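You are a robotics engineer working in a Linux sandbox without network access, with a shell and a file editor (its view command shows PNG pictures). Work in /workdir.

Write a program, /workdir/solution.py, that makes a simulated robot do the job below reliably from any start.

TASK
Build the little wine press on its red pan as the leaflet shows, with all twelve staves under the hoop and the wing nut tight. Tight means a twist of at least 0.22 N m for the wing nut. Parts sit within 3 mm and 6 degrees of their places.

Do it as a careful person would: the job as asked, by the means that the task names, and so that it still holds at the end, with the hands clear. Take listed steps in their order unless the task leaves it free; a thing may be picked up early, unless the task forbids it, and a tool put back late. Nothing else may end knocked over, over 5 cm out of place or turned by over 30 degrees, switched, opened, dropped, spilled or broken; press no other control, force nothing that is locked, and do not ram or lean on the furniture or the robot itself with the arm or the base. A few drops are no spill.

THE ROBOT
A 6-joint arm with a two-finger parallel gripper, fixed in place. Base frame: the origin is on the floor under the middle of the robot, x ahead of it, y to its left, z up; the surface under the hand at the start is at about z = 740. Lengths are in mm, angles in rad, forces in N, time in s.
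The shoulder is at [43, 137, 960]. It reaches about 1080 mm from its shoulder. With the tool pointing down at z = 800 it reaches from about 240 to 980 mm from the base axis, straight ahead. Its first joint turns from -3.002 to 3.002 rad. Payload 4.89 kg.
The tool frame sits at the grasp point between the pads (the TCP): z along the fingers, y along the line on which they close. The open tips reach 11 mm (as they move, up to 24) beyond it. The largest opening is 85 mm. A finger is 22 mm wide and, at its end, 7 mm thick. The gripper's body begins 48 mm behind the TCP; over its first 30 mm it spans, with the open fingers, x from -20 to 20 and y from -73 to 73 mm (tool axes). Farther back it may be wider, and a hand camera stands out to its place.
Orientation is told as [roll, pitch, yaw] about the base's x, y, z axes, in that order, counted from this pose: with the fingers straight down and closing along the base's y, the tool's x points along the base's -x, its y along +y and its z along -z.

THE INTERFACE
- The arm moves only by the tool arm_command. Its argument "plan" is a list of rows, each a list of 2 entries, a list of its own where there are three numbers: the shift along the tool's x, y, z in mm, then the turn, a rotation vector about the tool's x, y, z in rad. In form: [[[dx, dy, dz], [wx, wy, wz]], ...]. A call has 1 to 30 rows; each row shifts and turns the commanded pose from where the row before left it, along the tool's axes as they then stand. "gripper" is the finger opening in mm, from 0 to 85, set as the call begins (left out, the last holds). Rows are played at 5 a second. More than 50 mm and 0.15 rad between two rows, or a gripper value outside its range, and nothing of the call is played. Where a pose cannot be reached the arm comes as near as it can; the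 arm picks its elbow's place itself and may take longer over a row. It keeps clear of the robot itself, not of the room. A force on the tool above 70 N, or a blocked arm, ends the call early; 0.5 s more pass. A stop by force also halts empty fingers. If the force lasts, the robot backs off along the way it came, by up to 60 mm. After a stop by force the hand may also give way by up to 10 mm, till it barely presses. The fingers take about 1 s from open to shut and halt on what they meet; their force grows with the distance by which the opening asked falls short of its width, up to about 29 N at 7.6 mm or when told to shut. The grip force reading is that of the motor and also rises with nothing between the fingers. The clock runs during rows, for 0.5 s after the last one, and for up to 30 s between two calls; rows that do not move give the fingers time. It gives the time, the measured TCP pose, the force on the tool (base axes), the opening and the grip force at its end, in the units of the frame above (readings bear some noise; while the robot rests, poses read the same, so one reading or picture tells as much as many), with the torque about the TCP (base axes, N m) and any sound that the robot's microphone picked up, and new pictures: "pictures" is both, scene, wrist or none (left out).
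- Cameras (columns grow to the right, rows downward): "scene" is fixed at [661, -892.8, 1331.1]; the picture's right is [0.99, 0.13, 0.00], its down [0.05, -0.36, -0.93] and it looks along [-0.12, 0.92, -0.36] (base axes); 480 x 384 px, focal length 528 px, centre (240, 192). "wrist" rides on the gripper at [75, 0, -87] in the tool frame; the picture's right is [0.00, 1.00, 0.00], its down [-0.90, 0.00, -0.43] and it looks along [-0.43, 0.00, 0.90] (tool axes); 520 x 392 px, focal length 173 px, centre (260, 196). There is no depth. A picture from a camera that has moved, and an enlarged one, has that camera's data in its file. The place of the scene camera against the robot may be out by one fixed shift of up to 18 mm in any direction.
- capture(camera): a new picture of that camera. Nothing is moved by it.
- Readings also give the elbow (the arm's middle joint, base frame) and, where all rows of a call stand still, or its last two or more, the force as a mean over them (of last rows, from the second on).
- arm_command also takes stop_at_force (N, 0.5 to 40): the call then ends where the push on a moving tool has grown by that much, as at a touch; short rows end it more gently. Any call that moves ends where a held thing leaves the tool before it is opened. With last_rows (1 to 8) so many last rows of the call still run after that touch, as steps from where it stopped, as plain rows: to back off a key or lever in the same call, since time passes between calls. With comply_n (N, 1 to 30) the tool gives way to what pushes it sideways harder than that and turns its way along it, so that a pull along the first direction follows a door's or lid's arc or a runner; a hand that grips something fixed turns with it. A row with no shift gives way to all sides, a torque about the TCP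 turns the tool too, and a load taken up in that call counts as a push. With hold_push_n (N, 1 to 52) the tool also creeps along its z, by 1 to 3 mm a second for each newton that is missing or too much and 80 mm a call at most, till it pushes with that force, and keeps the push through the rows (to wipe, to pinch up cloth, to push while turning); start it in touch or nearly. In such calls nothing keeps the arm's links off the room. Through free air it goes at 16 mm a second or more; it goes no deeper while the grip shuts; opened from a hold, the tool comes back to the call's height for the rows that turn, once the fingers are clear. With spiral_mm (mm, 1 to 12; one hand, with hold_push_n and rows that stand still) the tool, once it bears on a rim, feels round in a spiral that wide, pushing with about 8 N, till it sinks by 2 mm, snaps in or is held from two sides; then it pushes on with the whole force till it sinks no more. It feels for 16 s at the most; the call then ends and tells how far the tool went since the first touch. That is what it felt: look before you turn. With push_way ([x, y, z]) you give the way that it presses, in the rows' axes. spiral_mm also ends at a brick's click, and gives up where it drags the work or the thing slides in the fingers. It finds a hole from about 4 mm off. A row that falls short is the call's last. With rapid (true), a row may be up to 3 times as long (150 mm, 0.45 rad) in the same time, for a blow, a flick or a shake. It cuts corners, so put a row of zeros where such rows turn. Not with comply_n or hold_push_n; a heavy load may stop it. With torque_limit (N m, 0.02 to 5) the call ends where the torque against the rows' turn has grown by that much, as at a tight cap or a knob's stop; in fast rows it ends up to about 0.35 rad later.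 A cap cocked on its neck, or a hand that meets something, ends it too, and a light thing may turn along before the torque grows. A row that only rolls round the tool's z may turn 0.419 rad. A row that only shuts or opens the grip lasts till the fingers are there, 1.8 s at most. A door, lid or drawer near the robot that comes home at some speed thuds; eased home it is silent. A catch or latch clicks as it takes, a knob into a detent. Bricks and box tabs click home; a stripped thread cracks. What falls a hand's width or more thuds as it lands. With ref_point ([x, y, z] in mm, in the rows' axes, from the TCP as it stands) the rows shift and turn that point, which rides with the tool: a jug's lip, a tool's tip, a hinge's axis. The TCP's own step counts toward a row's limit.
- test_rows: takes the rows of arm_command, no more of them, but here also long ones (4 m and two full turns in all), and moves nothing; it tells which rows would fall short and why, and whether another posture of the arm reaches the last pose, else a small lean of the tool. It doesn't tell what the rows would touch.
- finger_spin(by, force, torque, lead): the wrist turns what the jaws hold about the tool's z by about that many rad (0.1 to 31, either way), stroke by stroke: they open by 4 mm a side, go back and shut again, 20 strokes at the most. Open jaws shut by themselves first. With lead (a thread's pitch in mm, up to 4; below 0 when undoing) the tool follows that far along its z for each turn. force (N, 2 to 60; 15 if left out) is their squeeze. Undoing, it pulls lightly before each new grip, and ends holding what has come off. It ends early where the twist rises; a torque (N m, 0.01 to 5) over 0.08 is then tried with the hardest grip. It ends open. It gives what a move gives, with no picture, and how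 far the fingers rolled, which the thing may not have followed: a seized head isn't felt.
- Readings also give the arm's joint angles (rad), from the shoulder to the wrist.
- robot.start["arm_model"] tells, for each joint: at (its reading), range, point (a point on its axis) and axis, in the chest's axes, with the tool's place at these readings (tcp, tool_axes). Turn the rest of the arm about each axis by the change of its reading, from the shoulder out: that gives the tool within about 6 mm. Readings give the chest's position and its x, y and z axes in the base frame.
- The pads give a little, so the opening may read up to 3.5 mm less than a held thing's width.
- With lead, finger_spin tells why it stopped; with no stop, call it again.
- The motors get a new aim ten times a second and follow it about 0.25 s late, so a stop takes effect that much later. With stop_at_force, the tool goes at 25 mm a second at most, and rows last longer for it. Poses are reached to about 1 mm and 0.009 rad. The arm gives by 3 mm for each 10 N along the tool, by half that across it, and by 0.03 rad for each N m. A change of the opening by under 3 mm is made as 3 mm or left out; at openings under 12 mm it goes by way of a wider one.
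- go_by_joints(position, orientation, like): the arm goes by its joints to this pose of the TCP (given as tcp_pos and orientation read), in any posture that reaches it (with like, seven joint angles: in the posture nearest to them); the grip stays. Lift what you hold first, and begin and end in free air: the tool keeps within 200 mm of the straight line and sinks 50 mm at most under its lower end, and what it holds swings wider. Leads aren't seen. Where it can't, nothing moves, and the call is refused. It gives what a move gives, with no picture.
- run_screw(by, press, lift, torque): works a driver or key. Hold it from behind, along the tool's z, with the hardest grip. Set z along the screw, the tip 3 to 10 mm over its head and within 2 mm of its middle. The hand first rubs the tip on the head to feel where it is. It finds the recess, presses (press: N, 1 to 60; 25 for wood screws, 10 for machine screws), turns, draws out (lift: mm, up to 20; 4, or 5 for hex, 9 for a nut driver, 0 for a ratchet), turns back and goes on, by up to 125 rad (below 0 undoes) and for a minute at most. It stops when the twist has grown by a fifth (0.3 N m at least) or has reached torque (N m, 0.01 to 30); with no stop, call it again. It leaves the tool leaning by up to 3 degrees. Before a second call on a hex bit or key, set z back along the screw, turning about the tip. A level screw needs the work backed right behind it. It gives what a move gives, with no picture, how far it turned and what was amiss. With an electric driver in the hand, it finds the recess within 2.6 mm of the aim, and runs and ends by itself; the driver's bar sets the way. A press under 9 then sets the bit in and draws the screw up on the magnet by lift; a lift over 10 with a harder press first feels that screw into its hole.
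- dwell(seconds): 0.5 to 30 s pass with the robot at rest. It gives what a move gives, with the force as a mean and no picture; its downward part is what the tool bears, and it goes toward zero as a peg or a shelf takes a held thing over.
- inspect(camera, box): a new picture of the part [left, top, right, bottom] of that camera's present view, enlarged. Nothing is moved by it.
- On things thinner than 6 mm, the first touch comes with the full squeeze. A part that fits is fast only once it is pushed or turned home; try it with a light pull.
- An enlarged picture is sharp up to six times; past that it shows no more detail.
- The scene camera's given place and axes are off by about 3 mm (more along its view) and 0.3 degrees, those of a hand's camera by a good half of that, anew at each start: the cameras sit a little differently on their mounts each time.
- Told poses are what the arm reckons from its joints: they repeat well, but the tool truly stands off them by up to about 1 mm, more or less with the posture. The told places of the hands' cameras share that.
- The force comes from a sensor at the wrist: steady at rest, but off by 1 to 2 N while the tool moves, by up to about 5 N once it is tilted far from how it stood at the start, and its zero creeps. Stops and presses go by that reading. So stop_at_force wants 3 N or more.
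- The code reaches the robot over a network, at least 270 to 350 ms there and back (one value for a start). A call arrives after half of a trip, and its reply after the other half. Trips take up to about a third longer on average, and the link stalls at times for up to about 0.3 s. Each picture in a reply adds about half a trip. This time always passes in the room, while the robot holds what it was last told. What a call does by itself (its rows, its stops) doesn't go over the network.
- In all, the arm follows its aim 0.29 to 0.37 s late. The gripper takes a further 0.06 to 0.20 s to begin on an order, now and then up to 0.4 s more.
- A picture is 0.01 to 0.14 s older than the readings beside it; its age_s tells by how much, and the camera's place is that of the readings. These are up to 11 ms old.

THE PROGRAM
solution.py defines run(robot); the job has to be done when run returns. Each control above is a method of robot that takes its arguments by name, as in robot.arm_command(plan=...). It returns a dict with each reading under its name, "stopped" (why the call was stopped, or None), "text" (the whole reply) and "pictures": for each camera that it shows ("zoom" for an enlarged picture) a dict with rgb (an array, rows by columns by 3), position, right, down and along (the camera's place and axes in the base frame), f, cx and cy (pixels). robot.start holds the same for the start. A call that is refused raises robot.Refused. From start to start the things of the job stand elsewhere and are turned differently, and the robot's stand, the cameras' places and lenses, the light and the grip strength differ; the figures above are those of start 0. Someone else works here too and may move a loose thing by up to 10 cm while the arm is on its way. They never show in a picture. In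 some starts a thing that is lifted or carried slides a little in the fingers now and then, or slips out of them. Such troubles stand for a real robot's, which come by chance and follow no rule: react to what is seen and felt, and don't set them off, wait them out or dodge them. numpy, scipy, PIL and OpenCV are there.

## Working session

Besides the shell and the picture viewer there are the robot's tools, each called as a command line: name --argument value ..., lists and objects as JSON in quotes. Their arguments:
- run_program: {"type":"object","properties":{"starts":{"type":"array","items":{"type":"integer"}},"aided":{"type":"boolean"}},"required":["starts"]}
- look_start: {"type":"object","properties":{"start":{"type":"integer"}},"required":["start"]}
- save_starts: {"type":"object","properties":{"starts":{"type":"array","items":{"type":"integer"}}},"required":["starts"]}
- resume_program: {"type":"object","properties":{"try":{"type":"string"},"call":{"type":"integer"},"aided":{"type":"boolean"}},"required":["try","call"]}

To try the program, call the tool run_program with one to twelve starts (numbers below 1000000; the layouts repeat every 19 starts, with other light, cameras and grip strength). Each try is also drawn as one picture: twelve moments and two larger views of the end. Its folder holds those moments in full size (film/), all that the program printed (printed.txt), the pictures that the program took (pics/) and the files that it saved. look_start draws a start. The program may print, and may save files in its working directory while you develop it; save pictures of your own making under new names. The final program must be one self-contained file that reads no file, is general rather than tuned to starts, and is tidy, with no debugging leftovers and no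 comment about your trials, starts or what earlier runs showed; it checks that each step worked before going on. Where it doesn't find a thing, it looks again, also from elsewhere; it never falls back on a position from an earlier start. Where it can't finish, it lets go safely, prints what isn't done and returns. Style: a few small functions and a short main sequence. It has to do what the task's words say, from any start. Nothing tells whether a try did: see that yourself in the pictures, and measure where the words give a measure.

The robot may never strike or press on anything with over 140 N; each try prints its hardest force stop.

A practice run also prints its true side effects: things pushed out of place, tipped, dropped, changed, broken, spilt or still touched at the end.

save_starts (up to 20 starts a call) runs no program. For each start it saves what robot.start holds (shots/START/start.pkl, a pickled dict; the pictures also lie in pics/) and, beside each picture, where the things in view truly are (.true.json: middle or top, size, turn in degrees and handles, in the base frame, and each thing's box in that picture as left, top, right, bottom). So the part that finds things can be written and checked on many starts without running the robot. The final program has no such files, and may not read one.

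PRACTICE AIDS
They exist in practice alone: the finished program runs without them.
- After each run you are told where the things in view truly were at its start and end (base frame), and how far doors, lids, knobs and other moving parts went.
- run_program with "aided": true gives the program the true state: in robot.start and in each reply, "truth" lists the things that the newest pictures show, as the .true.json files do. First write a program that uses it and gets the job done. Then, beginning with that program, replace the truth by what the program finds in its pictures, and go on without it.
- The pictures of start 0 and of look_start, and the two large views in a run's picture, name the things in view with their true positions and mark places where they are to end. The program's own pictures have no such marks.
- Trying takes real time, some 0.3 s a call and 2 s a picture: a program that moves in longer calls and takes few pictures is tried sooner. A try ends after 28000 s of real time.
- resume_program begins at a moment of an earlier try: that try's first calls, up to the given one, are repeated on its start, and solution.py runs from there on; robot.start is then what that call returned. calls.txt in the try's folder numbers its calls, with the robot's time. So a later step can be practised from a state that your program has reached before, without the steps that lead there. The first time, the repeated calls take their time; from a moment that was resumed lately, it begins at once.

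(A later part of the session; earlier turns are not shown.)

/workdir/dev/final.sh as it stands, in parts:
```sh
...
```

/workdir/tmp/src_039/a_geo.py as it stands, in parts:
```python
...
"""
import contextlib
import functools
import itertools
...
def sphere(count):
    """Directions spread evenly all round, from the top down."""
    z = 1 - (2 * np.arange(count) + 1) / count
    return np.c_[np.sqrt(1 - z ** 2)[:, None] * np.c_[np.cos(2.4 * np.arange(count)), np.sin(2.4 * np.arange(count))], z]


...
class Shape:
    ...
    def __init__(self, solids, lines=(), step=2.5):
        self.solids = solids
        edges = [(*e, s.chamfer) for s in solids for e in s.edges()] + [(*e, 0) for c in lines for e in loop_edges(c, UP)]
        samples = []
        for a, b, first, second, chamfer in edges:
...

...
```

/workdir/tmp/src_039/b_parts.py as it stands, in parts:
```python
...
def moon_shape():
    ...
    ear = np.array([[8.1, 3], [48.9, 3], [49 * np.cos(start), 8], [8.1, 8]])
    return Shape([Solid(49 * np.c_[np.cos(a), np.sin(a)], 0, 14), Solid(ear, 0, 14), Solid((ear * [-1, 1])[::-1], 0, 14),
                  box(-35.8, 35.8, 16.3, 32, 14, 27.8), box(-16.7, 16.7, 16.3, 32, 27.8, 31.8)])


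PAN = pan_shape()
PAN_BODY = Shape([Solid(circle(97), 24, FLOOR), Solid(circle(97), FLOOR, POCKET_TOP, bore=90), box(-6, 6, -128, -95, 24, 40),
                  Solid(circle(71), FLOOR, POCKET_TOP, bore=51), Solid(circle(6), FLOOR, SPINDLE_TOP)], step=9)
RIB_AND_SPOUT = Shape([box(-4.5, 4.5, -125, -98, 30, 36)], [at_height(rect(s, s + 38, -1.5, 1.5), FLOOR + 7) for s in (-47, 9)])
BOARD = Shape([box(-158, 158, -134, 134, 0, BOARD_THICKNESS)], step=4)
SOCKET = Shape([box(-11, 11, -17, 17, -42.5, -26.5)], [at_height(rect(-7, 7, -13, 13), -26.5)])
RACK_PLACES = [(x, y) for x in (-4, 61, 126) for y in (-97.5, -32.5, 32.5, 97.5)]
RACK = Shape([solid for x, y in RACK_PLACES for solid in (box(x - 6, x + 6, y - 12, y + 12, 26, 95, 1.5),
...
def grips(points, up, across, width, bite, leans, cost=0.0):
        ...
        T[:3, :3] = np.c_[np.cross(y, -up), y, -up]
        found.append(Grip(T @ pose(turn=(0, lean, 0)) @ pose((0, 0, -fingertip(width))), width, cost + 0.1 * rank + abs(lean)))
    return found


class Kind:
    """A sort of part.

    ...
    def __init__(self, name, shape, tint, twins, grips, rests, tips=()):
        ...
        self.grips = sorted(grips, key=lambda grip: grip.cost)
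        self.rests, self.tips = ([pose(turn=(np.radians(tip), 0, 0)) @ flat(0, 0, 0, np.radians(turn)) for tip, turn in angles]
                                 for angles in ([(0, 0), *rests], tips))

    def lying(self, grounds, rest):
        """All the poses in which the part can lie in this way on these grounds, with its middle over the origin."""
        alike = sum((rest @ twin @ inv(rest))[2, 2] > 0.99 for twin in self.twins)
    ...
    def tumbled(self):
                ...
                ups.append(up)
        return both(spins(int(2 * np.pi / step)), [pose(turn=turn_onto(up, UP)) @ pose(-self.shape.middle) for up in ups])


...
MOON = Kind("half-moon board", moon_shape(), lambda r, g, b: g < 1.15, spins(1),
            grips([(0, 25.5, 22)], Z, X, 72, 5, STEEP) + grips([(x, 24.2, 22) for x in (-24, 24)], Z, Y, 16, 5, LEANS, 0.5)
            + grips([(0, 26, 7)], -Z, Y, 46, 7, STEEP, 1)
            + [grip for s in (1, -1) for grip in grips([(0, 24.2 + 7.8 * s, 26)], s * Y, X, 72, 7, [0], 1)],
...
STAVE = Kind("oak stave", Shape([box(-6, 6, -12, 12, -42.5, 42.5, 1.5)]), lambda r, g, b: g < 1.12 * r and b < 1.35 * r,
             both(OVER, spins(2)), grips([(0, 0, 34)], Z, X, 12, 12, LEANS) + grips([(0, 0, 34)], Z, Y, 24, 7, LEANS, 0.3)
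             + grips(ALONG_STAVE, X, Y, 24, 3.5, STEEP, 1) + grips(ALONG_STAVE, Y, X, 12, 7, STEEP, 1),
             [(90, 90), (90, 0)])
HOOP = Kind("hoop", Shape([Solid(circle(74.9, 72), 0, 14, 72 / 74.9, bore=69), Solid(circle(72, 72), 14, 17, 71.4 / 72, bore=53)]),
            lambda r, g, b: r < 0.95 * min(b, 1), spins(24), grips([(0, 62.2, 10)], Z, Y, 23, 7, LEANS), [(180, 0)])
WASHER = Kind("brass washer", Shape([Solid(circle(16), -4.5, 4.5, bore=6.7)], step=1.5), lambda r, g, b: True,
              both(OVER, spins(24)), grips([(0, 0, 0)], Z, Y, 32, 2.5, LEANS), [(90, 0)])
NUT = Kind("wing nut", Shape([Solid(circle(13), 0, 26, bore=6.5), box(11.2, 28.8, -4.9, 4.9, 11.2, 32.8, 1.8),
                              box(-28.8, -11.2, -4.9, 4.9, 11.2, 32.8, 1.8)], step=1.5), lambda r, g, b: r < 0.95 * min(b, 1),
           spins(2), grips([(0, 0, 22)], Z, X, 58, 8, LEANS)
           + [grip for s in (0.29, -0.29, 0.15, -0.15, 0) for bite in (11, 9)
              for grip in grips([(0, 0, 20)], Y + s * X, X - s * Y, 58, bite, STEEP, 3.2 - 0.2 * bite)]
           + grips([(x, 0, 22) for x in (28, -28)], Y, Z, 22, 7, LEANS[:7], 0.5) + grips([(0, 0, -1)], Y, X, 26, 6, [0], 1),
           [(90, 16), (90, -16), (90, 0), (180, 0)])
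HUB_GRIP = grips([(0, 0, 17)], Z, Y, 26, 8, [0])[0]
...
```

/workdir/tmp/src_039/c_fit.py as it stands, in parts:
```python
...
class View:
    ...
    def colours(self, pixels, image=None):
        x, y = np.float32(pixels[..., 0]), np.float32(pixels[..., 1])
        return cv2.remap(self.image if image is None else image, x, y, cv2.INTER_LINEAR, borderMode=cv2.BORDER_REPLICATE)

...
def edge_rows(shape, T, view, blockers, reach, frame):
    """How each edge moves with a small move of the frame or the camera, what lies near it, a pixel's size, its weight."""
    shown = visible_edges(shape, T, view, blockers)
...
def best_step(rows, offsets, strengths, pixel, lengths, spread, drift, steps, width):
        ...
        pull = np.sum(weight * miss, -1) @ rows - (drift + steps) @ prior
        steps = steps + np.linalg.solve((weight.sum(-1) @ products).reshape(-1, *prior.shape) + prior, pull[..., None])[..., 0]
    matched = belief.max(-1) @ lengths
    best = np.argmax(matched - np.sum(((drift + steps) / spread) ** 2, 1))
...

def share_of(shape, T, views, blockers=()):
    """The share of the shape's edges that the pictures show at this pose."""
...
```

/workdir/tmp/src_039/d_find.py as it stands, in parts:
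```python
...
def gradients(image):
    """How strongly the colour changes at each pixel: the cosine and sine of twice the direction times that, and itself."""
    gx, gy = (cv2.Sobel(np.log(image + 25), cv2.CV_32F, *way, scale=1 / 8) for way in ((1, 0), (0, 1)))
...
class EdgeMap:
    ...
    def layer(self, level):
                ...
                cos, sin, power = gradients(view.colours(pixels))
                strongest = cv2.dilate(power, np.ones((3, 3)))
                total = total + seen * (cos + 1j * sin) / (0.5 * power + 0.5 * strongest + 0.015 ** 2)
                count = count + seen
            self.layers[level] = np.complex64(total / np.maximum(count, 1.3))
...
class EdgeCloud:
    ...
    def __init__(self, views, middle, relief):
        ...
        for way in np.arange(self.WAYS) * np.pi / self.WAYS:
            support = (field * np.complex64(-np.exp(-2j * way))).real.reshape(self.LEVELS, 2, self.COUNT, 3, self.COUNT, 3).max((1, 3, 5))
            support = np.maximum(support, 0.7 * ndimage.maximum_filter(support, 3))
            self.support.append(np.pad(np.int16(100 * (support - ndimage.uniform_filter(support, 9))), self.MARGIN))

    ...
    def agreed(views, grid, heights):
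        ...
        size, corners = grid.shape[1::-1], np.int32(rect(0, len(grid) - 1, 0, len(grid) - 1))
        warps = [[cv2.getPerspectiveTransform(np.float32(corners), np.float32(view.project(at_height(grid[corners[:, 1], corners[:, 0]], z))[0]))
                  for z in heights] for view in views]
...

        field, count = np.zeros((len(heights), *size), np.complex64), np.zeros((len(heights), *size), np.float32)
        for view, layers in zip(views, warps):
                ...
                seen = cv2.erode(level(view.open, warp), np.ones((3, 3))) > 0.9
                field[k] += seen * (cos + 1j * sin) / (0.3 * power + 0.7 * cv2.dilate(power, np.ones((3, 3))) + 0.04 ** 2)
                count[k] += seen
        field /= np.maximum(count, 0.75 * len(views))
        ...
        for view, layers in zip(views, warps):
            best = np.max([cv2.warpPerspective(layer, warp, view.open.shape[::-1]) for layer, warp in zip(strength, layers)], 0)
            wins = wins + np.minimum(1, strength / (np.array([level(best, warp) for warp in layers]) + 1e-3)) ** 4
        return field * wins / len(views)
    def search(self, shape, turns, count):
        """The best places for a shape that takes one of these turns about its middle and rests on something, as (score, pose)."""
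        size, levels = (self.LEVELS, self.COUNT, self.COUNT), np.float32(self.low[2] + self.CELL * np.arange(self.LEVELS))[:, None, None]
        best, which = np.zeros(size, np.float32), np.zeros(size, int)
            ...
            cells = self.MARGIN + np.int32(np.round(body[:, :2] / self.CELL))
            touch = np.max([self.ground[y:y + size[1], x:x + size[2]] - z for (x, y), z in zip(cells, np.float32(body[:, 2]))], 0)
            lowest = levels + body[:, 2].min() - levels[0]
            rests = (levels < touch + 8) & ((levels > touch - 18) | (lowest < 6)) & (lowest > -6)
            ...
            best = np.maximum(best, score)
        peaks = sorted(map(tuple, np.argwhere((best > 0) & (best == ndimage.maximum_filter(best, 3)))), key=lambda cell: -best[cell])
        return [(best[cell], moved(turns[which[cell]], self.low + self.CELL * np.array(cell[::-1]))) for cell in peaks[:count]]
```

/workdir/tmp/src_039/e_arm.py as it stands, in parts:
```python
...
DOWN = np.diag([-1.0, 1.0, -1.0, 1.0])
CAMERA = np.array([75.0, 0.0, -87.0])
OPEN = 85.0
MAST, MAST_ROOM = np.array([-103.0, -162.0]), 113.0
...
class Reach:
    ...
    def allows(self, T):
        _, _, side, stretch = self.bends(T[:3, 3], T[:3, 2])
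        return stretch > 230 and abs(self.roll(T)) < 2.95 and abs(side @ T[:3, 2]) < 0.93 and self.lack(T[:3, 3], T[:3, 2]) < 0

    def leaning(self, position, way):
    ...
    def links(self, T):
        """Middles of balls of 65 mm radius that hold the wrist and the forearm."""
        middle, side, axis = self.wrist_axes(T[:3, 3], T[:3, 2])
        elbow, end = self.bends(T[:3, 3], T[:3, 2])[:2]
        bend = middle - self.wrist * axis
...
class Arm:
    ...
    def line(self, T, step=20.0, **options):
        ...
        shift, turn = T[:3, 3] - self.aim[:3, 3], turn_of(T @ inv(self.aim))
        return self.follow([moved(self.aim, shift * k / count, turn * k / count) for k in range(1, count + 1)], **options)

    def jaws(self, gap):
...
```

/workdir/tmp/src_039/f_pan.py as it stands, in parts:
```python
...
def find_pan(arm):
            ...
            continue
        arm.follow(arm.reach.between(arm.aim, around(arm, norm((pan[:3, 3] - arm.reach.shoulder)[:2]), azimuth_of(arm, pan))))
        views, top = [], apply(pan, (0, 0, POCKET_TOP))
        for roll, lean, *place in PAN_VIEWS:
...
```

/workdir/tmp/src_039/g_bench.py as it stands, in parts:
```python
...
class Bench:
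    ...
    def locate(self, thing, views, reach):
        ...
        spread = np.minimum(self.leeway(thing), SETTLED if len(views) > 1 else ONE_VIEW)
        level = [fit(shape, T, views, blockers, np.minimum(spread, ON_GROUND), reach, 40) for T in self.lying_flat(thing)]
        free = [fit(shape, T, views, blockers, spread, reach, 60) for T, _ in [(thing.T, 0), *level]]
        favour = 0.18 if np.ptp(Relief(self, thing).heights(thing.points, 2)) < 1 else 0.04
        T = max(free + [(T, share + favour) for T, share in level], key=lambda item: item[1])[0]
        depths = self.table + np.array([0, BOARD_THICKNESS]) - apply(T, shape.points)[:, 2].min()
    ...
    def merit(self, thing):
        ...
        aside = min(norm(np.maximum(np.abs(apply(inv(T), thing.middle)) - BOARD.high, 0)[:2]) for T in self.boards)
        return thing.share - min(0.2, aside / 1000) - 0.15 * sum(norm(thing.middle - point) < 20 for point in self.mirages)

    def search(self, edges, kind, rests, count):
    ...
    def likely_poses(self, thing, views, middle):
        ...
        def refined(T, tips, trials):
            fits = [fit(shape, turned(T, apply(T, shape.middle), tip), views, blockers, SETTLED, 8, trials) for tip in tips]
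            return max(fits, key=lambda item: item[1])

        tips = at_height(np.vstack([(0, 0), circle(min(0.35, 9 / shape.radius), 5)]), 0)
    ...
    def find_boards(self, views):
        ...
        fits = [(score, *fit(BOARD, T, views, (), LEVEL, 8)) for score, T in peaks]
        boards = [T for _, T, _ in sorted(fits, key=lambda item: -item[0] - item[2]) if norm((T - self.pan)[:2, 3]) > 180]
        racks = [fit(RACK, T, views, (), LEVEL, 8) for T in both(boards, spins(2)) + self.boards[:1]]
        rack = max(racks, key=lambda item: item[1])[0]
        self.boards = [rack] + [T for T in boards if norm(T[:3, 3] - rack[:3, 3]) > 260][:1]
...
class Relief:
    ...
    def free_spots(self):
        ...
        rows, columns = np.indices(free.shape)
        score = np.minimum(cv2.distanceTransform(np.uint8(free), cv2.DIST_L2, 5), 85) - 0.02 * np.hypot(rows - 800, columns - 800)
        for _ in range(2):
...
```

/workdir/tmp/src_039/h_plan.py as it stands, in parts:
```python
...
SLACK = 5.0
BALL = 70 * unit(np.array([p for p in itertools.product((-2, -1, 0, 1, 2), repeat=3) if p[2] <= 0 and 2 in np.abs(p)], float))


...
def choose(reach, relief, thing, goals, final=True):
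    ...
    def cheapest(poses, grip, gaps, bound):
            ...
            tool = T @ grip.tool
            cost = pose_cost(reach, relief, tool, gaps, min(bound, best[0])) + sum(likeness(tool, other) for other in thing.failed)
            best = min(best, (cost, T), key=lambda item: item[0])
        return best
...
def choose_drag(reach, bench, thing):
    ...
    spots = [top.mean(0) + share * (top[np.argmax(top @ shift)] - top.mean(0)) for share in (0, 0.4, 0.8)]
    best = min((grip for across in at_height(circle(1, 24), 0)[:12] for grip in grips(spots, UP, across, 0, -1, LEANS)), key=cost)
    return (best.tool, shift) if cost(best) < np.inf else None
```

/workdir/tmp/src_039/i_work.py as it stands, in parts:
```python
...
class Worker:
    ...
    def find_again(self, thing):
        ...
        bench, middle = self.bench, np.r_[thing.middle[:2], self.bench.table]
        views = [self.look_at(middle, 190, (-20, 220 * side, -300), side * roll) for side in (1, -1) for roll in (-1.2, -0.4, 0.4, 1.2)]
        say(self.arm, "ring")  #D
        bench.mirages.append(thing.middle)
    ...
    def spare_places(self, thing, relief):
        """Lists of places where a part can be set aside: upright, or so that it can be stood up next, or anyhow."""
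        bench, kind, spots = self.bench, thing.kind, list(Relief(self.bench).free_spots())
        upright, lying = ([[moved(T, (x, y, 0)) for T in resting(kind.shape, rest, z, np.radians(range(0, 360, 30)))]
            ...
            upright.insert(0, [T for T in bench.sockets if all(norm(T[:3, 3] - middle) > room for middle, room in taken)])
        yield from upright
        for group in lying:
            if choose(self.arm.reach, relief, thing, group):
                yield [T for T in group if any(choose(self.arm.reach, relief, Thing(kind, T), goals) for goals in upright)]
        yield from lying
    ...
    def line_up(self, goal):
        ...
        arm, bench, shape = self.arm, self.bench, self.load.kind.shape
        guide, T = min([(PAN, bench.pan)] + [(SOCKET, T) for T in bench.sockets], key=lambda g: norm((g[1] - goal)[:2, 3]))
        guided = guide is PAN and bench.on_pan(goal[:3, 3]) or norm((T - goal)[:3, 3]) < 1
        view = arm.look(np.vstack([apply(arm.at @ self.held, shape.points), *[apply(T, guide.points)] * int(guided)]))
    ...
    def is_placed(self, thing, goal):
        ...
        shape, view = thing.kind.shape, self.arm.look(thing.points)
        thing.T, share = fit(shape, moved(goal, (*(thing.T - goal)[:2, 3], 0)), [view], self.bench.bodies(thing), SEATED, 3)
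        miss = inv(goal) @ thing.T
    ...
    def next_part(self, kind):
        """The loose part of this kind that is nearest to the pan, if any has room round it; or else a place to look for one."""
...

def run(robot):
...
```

```bash
cd /workdir; cat > tmp/e.py <<'E'
exec(open('/workdir/dev/ed.py').read())
sub('a_geo.py',
("import contextlib\n","import collections\nimport contextlib\n"),
("""    z = 1 - (2 * np.arange(count) + 1) / count
    return np.c_[np.sqrt(1 - z ** 2)[:, None] * np.c_[np.cos(2.4 * np.arange(count)), np.sin(2.4 * np.arange(count))], z]
""","""    z, a = 1 - (2 * np.arange(count) + 1) / count, 2.4 * np.arange(count)
    return np.c_[np.sqrt(1 - z ** 2)[:, None] * np.c_[np.cos(a), np.sin(a)], z]
"""),
("for e in s.edges()] + [(*e, 0) for c in lines","for e in s.edges()]\n        edges += [(*e, 0) for c in lines"))
sub('b_parts.py',
(between('b_parts.py',"    return Shape([Solid(49 *","\n\n\nPAN ="),
"""    board = [Solid(outline, 0, 14) for outline in (49 * np.c_[np.cos(a), np.sin(a)], ear, (ear * [-1, 1])[::-1])]
    batten, pad = box(-35.8, 35.8, 16.3, 32, 14, 27.8), box(-16.7, 16.7, 16.3, 32, 27.8, 31.8)
    return Shape([*board, batten, pad])"""),
(between('b_parts.py',"PAN_BODY =","BOARD = Shape"),
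"""PAN_BODY = Shape([Solid(circle(97), 24, FLOOR), Solid(circle(97), FLOOR, POCKET_TOP, bore=90),
                  box(-6, 6, -128, -95, 24, 40), Solid(circle(71), FLOOR, POCKET_TOP, bore=51),
                  Solid(circle(6), FLOOR, SPINDLE_TOP)], step=9)
RIB_AND_SPOUT = Shape([box(-4.5, 4.5, -125, -98, 30, 36)],
                      [at_height(rect(s, s + 38, -1.5, 1.5), FLOOR + 7) for s in (-47, 9)])
"""),
("        found.append(Grip(T @ pose(turn=(0, lean, 0)) @ pose((0, 0, -fingertip(width))), width, cost + 0.1 * rank + abs(lean)))\n",
"""        tool = T @ pose(turn=(0, lean, 0)) @ pose((0, 0, -fingertip(width)))
        found.append(Grip(tool, width, cost + 0.1 * rank + abs(lean)))
"""),
(between('b_parts.py',"        self.rests, self.tips = (","\n    def lying"),
"""        self.rests, self.tips = [tipped(*angles) for angles in [(0, 0), *rests]], [tipped(*angles) for angles in tips]
"""),
("class Kind:",'''def tipped(tip, turn):
    return pose(turn=(np.radians(tip), 0, 0)) @ flat(0, 0, 0, np.radians(turn))


class Kind:'''),
("        return both(spins(int(2 * np.pi / step)), [pose(turn=turn_onto(up, UP)) @ pose(-self.shape.middle) for up in ups])\n",
"""        tilts = [pose(turn=turn_onto(up, UP)) @ pose(-self.shape.middle) for up in ups]
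        return both(spins(int(2 * np.pi / step)), tilts)
"""),
("72, 5, STEEP) + grips([(x, 24.2, 22)","72, 5, STEEP)\n            + grips([(x, 24.2, 22)"),
("             both(OVER, spins(2)), grips([(0, 0, 34)]","             both(OVER, spins(2)),\n             grips([(0, 0, 34)]"),
("72 / 74.9, bore=69), Solid(","72 / 74.9, bore=69),\n                           Solid("),
("""step=1.5), lambda r, g, b: r < 0.95 * min(b, 1),
           spins(2), grips(""","""step=1.5),
           lambda r, g, b: r < 0.95 * min(b, 1), spins(2), grips("""),
("LEANS[:7], 0.5) + grips([(0, 0, -1)]","LEANS[:7], 0.5)\n           + grips([(0, 0, -1)]"))
sub('c_fit.py',
("        return cv2.remap(self.image if image is None else image, x, y,","        image = self.image if image is None else image\n        return cv2.remap(image, x, y,"),
("How each edge moves with a small move of the frame or the camera, what lies near it, a pixel's size, its weight.","How each edge moves with the frame or the camera, what lies near it, a pixel's size there, and its weight."),
("        steps = steps + np.linalg.solve((weight.sum(-1) @ products).reshape(-1, *prior.shape) + prior, pull[..., None])[..., 0]\n",
"""        stiffness = (weight.sum(-1) @ products).reshape(-1, *prior.shape) + prior
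        steps = steps + np.linalg.solve(stiffness, pull[..., None])[..., 0]
"""))
sub('d_find.py',
("How strongly the colour changes at each pixel: the cosine and sine of twice the direction times that, and itself.","The colour's change at each pixel: its power times the cosine and sine of twice its direction, and its power."),
("""            support = (field * np.complex64(-np.exp(-2j * way))).real.reshape(self.LEVELS, 2, self.COUNT, 3, self.COUNT, 3).max((1, 3, 5))
""","""            support = (field * np.complex64(-np.exp(-2j * way))).real
            support = support.reshape(self.LEVELS, 2, self.COUNT, 3, self.COUNT, 3).max((1, 3, 5))
"""),
(between('d_find.py',"        warps = [[cv2","        field, count = np.zeros"),
"""        outlines = [at_height(grid[corners[:, 1], corners[:, 0]], z) for z in heights]
        warps = [[cv2.getPerspectiveTransform(np.float32(corners), np.float32(view.project(outline)[0]))
                  for outline in outlines] for view in views]

        def level(image, warp, border=cv2.BORDER_CONSTANT):
            flags = cv2.INTER_LINEAR | cv2.WARP_INVERSE_MAP
            return cv2.warpPerspective(image, warp, size, flags=flags, borderMode=border)

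"""),
("""                field[k] += seen * (cos + 1j * sin) / (0.3 * power + 0.7 * cv2.dilate(power, np.ones((3, 3))) + 0.04 ** 2)
""","""                strongest = cv2.dilate(power, np.ones((3, 3)))
                field[k] += seen * (cos + 1j * sin) / (0.3 * power + 0.7 * strongest + 0.04 ** 2)
"""),
("view.open.shape[::-1]) for layer, warp in zip(strength, layers)], 0)","view.open.shape[::-1])\n                           for layer, warp in zip(strength, layers)], 0)"),
("The best places for a shape that takes one of these turns about its middle and rests on something, as (score, pose).","The best places for a shape that takes one of these turns and rests on something, as (score, pose)."),
("        size, levels = (self.LEVELS, self.COUNT, self.COUNT), np.float32(","        size = (self.LEVELS, self.COUNT, self.COUNT)\n        levels = np.float32("),
("- z for (x, y), z in zip(cells,","- z\n                            for (x, y), z in zip(cells,"),
(between('d_find.py',"        peaks = sorted(map(tuple, np.argwhere((best > 0)","cell in peaks[:count]]")+"cell in peaks[:count]]",
"""        peaks = np.argwhere((best > 0) & (best == ndimage.maximum_filter(best, 3)))
        peaks = sorted(map(tuple, peaks), key=lambda cell: -best[cell])[:count]
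        return [(best[cell], moved(turns[which[cell]], self.low + self.CELL * np.array(cell[::-1]))) for cell in peaks]"""))
sub('e_arm.py',
("CAMERA = np.array([75.0, 0.0, -87.0])\n",""),
("""        return stretch > 230 and abs(self.roll(T)) < 2.95 and abs(side @ T[:3, 2]) < 0.93 and self.lack(T[:3, 3], T[:3, 2]) < 0
""","""        wrist_can = abs(self.roll(T)) < 2.95 and abs(side @ T[:3, 2]) < 0.93
        return wrist_can and stretch > 230 and self.lack(T[:3, 3], T[:3, 2]) < 0
"""),
("        middle, side, axis = self.wrist_axes(T[:3, 3], T[:3, 2])\n","        middle, _, axis = self.wrist_axes(T[:3, 3], T[:3, 2])\n"),
("        return self.follow([moved(self.aim, shift * k / count, turn * k / count) for k in range(1, count + 1)], **options)\n",
"""        poses = [moved(self.aim, shift * k / count, turn * k / count) for k in range(1, count + 1)]
        return self.follow(poses, **options)
"""))
sub('f_pan.py',
("        arm.follow(arm.reach.between(arm.aim, around(arm, norm((pan[:3, 3] - arm.reach.shoulder)[:2]), azimuth_of(arm, pan))))\n",
"""        radius = norm((pan[:3, 3] - arm.reach.shoulder)[:2])
        arm.follow(arm.reach.between(arm.aim, around(arm, radius, azimuth_of(arm, pan))))
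"""))
sub('g_bench.py',
("reach, 40) for T in self.lying_flat(thing)]","reach, 40)\n                 for T in self.lying_flat(thing)]"),
("        return thing.share - min(0.2, aside / 1000) - 0.15 * sum(norm(thing.middle - point) < 20 for point in self.mirages)\n",
"""        refuted = sum(norm(thing.middle - point) < 20 for point in self.mirages)
        return thing.share - min(0.2, aside / 1000) - 0.15 * refuted
"""),
("""            fits = [fit(shape, turned(T, apply(T, shape.middle), tip), views, blockers, SETTLED, 8, trials) for tip in tips]
            return max(fits, key=lambda item: item[1])
""","""            starts = [turned(T, apply(T, shape.middle), tip) for tip in tips]
            return surest(fit(shape, start, views, blockers, SETTLED, 8, trials) for start in starts)
"""),
("""        boards = [T for _, T, _ in sorted(fits, key=lambda item: -item[0] - item[2]) if norm""","""        fits.sort(key=lambda item: -item[0] - item[2])
        boards = [T for _, T, _ in fits if norm"""),
("max(racks, key=lambda item: item[1])[0]","surest(racks)[0]"),
("max(free + [(T, share + favour) for T, share in level], key=lambda item: item[1])[0]","surest(free + [(T, share + favour) for T, share in level])[0]"),
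("        score = np.minimum(cv2.distanceTransform(np.uint8(free), cv2.DIST_L2, 5), 85) - 0.02","        clearance = cv2.distanceTransform(np.uint8(free), cv2.DIST_L2, 5)\n        score = np.minimum(clearance, 85) - 0.02"))
sub('c_fit.py',("def share_of(",'''def surest(fits):
    """Of several fits, the one that matches the greatest share of its edges."""
    return max(fits, key=lambda item: item[1])


def share_of('''))
sub('h_plan.py',
("repeat=3) if p[2] <= 0 and 2","repeat=3)\n                           if p[2] <= 0 and 2"),
("min(bound, best[0])) + sum(likeness","min(bound, best[0]))\n            cost += sum(likeness"),
("    best = min((grip for across in at_height(circle(1, 24), 0)[:12] for grip in","    ways = at_height(circle(1, 24), 0)[:12]\n    best = min((grip for across in ways for grip in"))
sub('i_work.py',
("side * roll) for side in (1, -1)","side * roll)\n                 for side in (1, -1)"),
(between('i_work.py',"        bench, kind, spots = self.bench, thing.kind, list(","        yield from upright"),
'''        def places(rests):
            return [[moved(T, (x, y, 0)) for T in resting(kind.shape, rest, z, np.radians(range(0, 360, 30)))]
                    for rest in rests for x, y, z in spots]

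        reach, bench, kind, spots = self.arm.reach, self.bench, thing.kind, list(Relief(self.bench).free_spots())
        upright, lying = places(kind.rests[:1] + kind.tips), places(kind.rests[1:])
        if kind is STAVE:
            taken = [(other.middle, 150 if other.cramped and other is not thing else 20) for other in bench.loose]
            upright.insert(0, [T for T in bench.sockets if all(norm(T[:3, 3] - at) > room for at, room in taken)])
'''),
("""            if choose(self.arm.reach, relief, thing, group):
                yield [T for T in group if any(choose(self.arm.reach, relief,""","""            if choose(reach, relief, thing, group):
                yield [T for T in group if any(choose(reach, relief,"""),
("        guide, T = min([(PAN, bench.pan)] + [(SOCKET, T) for T in bench.sockets], key=lambda g: norm((g[1] - goal)[:2, 3]))\n",
"""        guides = [(PAN, bench.pan)] + [(SOCKET, T) for T in bench.sockets]
        guide, T = min(guides, key=lambda item: norm((item[1] - goal)[:2, 3]))
"""),
("        thing.T, share = fit(shape, moved(goal, (*(thing.T - goal)[:2, 3], 0)), [view],","        guess = moved(goal, (*(thing.T - goal)[:2, 3], 0))\n        thing.T, share = fit(shape, guess, [view],"),
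("The loose part of this kind that is nearest to the pan, if any has room round it; or else a place to look for one.","The loose part of this kind that has room and is nearest to the pan, or else a place to look for one."),
("        bears = not arm.follow([start @ flat(0, 0, PITCH * turn / (2 * np.pi), turn) for turn in turns], torque_limit=0.25)\n",
"""        helix = [start @ flat(0, 0, PITCH * turn / (2 * np.pi), turn) for turn in turns]
        bears = not arm.follow(helix, torque_limit=0.25)
"""),
(between('i_work.py',"            fits = [fit(NUT.shape, guess","            if twist >= TWIST"),
"""            T, share = surest(fit(NUT.shape, guess @ flat(0, 0, 0, lag), [view], bench.bodies(nut), THREADED, 5, 40)
                              for lag in (0, 0.3, 0.6))
            say(arm, "nut", share, offset(bench.pan, T), offset(guess, T)[-1])  #D
            nut.T = flat(*T[:3, 3], yaw_of(T)) if share > 0.4 else guess
"""),
("(WASHER, [flat(0, 0, 106)]), (NUT, both(","(WASHER, [flat(0, 0, 106)])]\n         + [(NUT, both("),
("""        print(f"Stopped: {trouble}. Not done: {', '.join(to_do)}.")
""","""        left = [name if count == 1 else f"{count} x {name}" for name, count in collections.Counter(to_do).items()]
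        print(f"Stopped: {trouble}. Not done: {', '.join(left)}.")
"""))
E
python3 tmp/e.py && dev/final.sh; awk 'length>120 {print FNR": "$0}' solution.py; grep -h " nut 0\." runs/03[4-8]*/log.txt | awk '{print $3}' | sort -n | head -5 | tr '\n' ' '; python3 tmp/w.py | tail -1; python3 dev/t_new.py 12 13; python3 dev/t_new.py 80 81; python3 dev/smoke.py 90 | tail
```

```text
1542 solution.py
wing wing wing wing wing [([836.0, 193.0, 751.0], [0.36, -0.33, 0.87]), ([691.0, 323.0, 750.0], [0.57, 0.62, 0.53])]
12 11 4 11s nut w26:15>15 w58:30>60 w58:0>0
80 13 16 23s block aside-stave aside-stave aside-stave w66:9>9
pale block: the fingers find no room round it; trying again
smoke ok
```

```bash
cd /workdir; cat runs/03[1-8]*/log.txt | awk '$2=="nut"{print $3}' | sort -n | head -5 | tr '\n' ' '; echo; sed -n '/^NUT_START/,/def rise/p' solution.py | head -20; tail -48 solution.py; grep -n -i "start [0-9]\|trial\b\|earlier run\|debug\|pickle\|open(" solution.py; cp solution.py tmp/final_040.py
```

```text
[0.61, [0.61, [0.62, [0.63, [0.63, 
NUT_START, NUT_SEAT, PITCH, TWIST = 120.5, 110.0, 1.9, 0.42


class Worker:
    """Finds, takes and sets down parts."""

    def __init__(self, arm, bench):
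        self.arm, self.bench = arm, bench
        self.surveys, self.stale = [], True
        self.load = self.held = self.width = None

    def travel(self, goal, **options):
        """Goes over everything on the way to the goal. A part is carried no higher than it has to be."""
        arm, relief = self.arm, Relief(self.bench, self.load)
        body = hand_points(round(arm.gap), round(options.get("gripper", arm.gap)))
        if self.load:
            body = np.vstack([body, apply(self.held, self.load.kind.shape.points)])
        path = [arm.aim] + arm.reach.between(arm.aim, goal)
        needs, floor = [], self.bench.table + (46 if self.load else 65)
        for T in path:
        twist, nut.T = arm.reply["moment"][2] - zero, nut.T @ flat(0, 0, 0, roll(tool) - roll(arm.at))
        arm.jaws(68)
        return twist

    def tighten(self):
        """Screws the wing nut down till it is tight on the washer."""
        arm, bench, nut = self.arm, self.bench, self.bench.built[-1]
        self.travel(arm.reach.tool_pose(nut.middle + 60 * UP, -UP, arm.reach.roll(arm.aim)), gripper=68.0)
        for _ in range(24):
            twist = self.turn_nut(nut)
            guess = flat(*bench.pan[:2, 3], nut.T[2, 3] - PITCH / 2, yaw_of(nut.T))
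            view = arm.look(nut.points)
            T, share = surest(fit(NUT.shape, guess @ flat(0, 0, 0, lag), [view], bench.bodies(nut), THREADED, 5, 40)
                              for lag in (0, 0.3, 0.6))
            nut.T = flat(*T[:3, 3], yaw_of(T)) if share > 0.4 else guess
            if twist >= TWIST:
                if nut.T[2, 3] - bench.table > NUT_SEAT + 3.5:
                    raise Stuck("the wing nut binds before it is down")
                return print(f"The wing nut is tight, at {twist:.2f} N m.")
        raise Stuck("the wing nut does not become tight")


# ---------------------------------------------------------------- the job

STEPS = ([(MOON, [flat(0, 0, FLOOR, yaw)]) for yaw in (0, np.pi)]
         + [(BLOCK, [flat(x, 0, FLOOR + 36.8)]) for x in (-27.2, 27.2)]
         + [(PLATE, [flat(0, 0, FLOOR + 45.8)])]
         + [(STAVE, [turn @ flat(POCKET_RADIUS, 0, FLOOR + 42.5)]) for turn in spins(12)]
         + [(HOOP, [flat(0, 0, 106)]), (WASHER, [flat(0, 0, 106)])]
         + [(NUT, both([flat(0, 0, NUT_START)], spins(12)[:6]))])


def run(robot):
    arm, worker = Arm(robot), None
    to_do = [kind.name for kind, _ in STEPS] + ["tightening the wing nut"]
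    try:
        worker = Worker(arm, Bench(find_pan(arm)))
        for kind, places in STEPS:
            worker.install(kind, places)
            to_do.pop(0)
        worker.tighten()
    except (Stuck, Mishap) as trouble:
        left = [name if count == 1 else f"{count} x {name}" for name, count in collections.Counter(to_do).items()]
        print(f"Stopped: {trouble}. Not done: {', '.join(left)}.")
    finally:
        for step in (worker.free_hand, worker.rise) if worker else ():
            with contextlib.suppress(Mishap):
                step()
438:    """Refines the trial steps by weighted least squares. Gives the best, and the share of the edges that it matches."""
```

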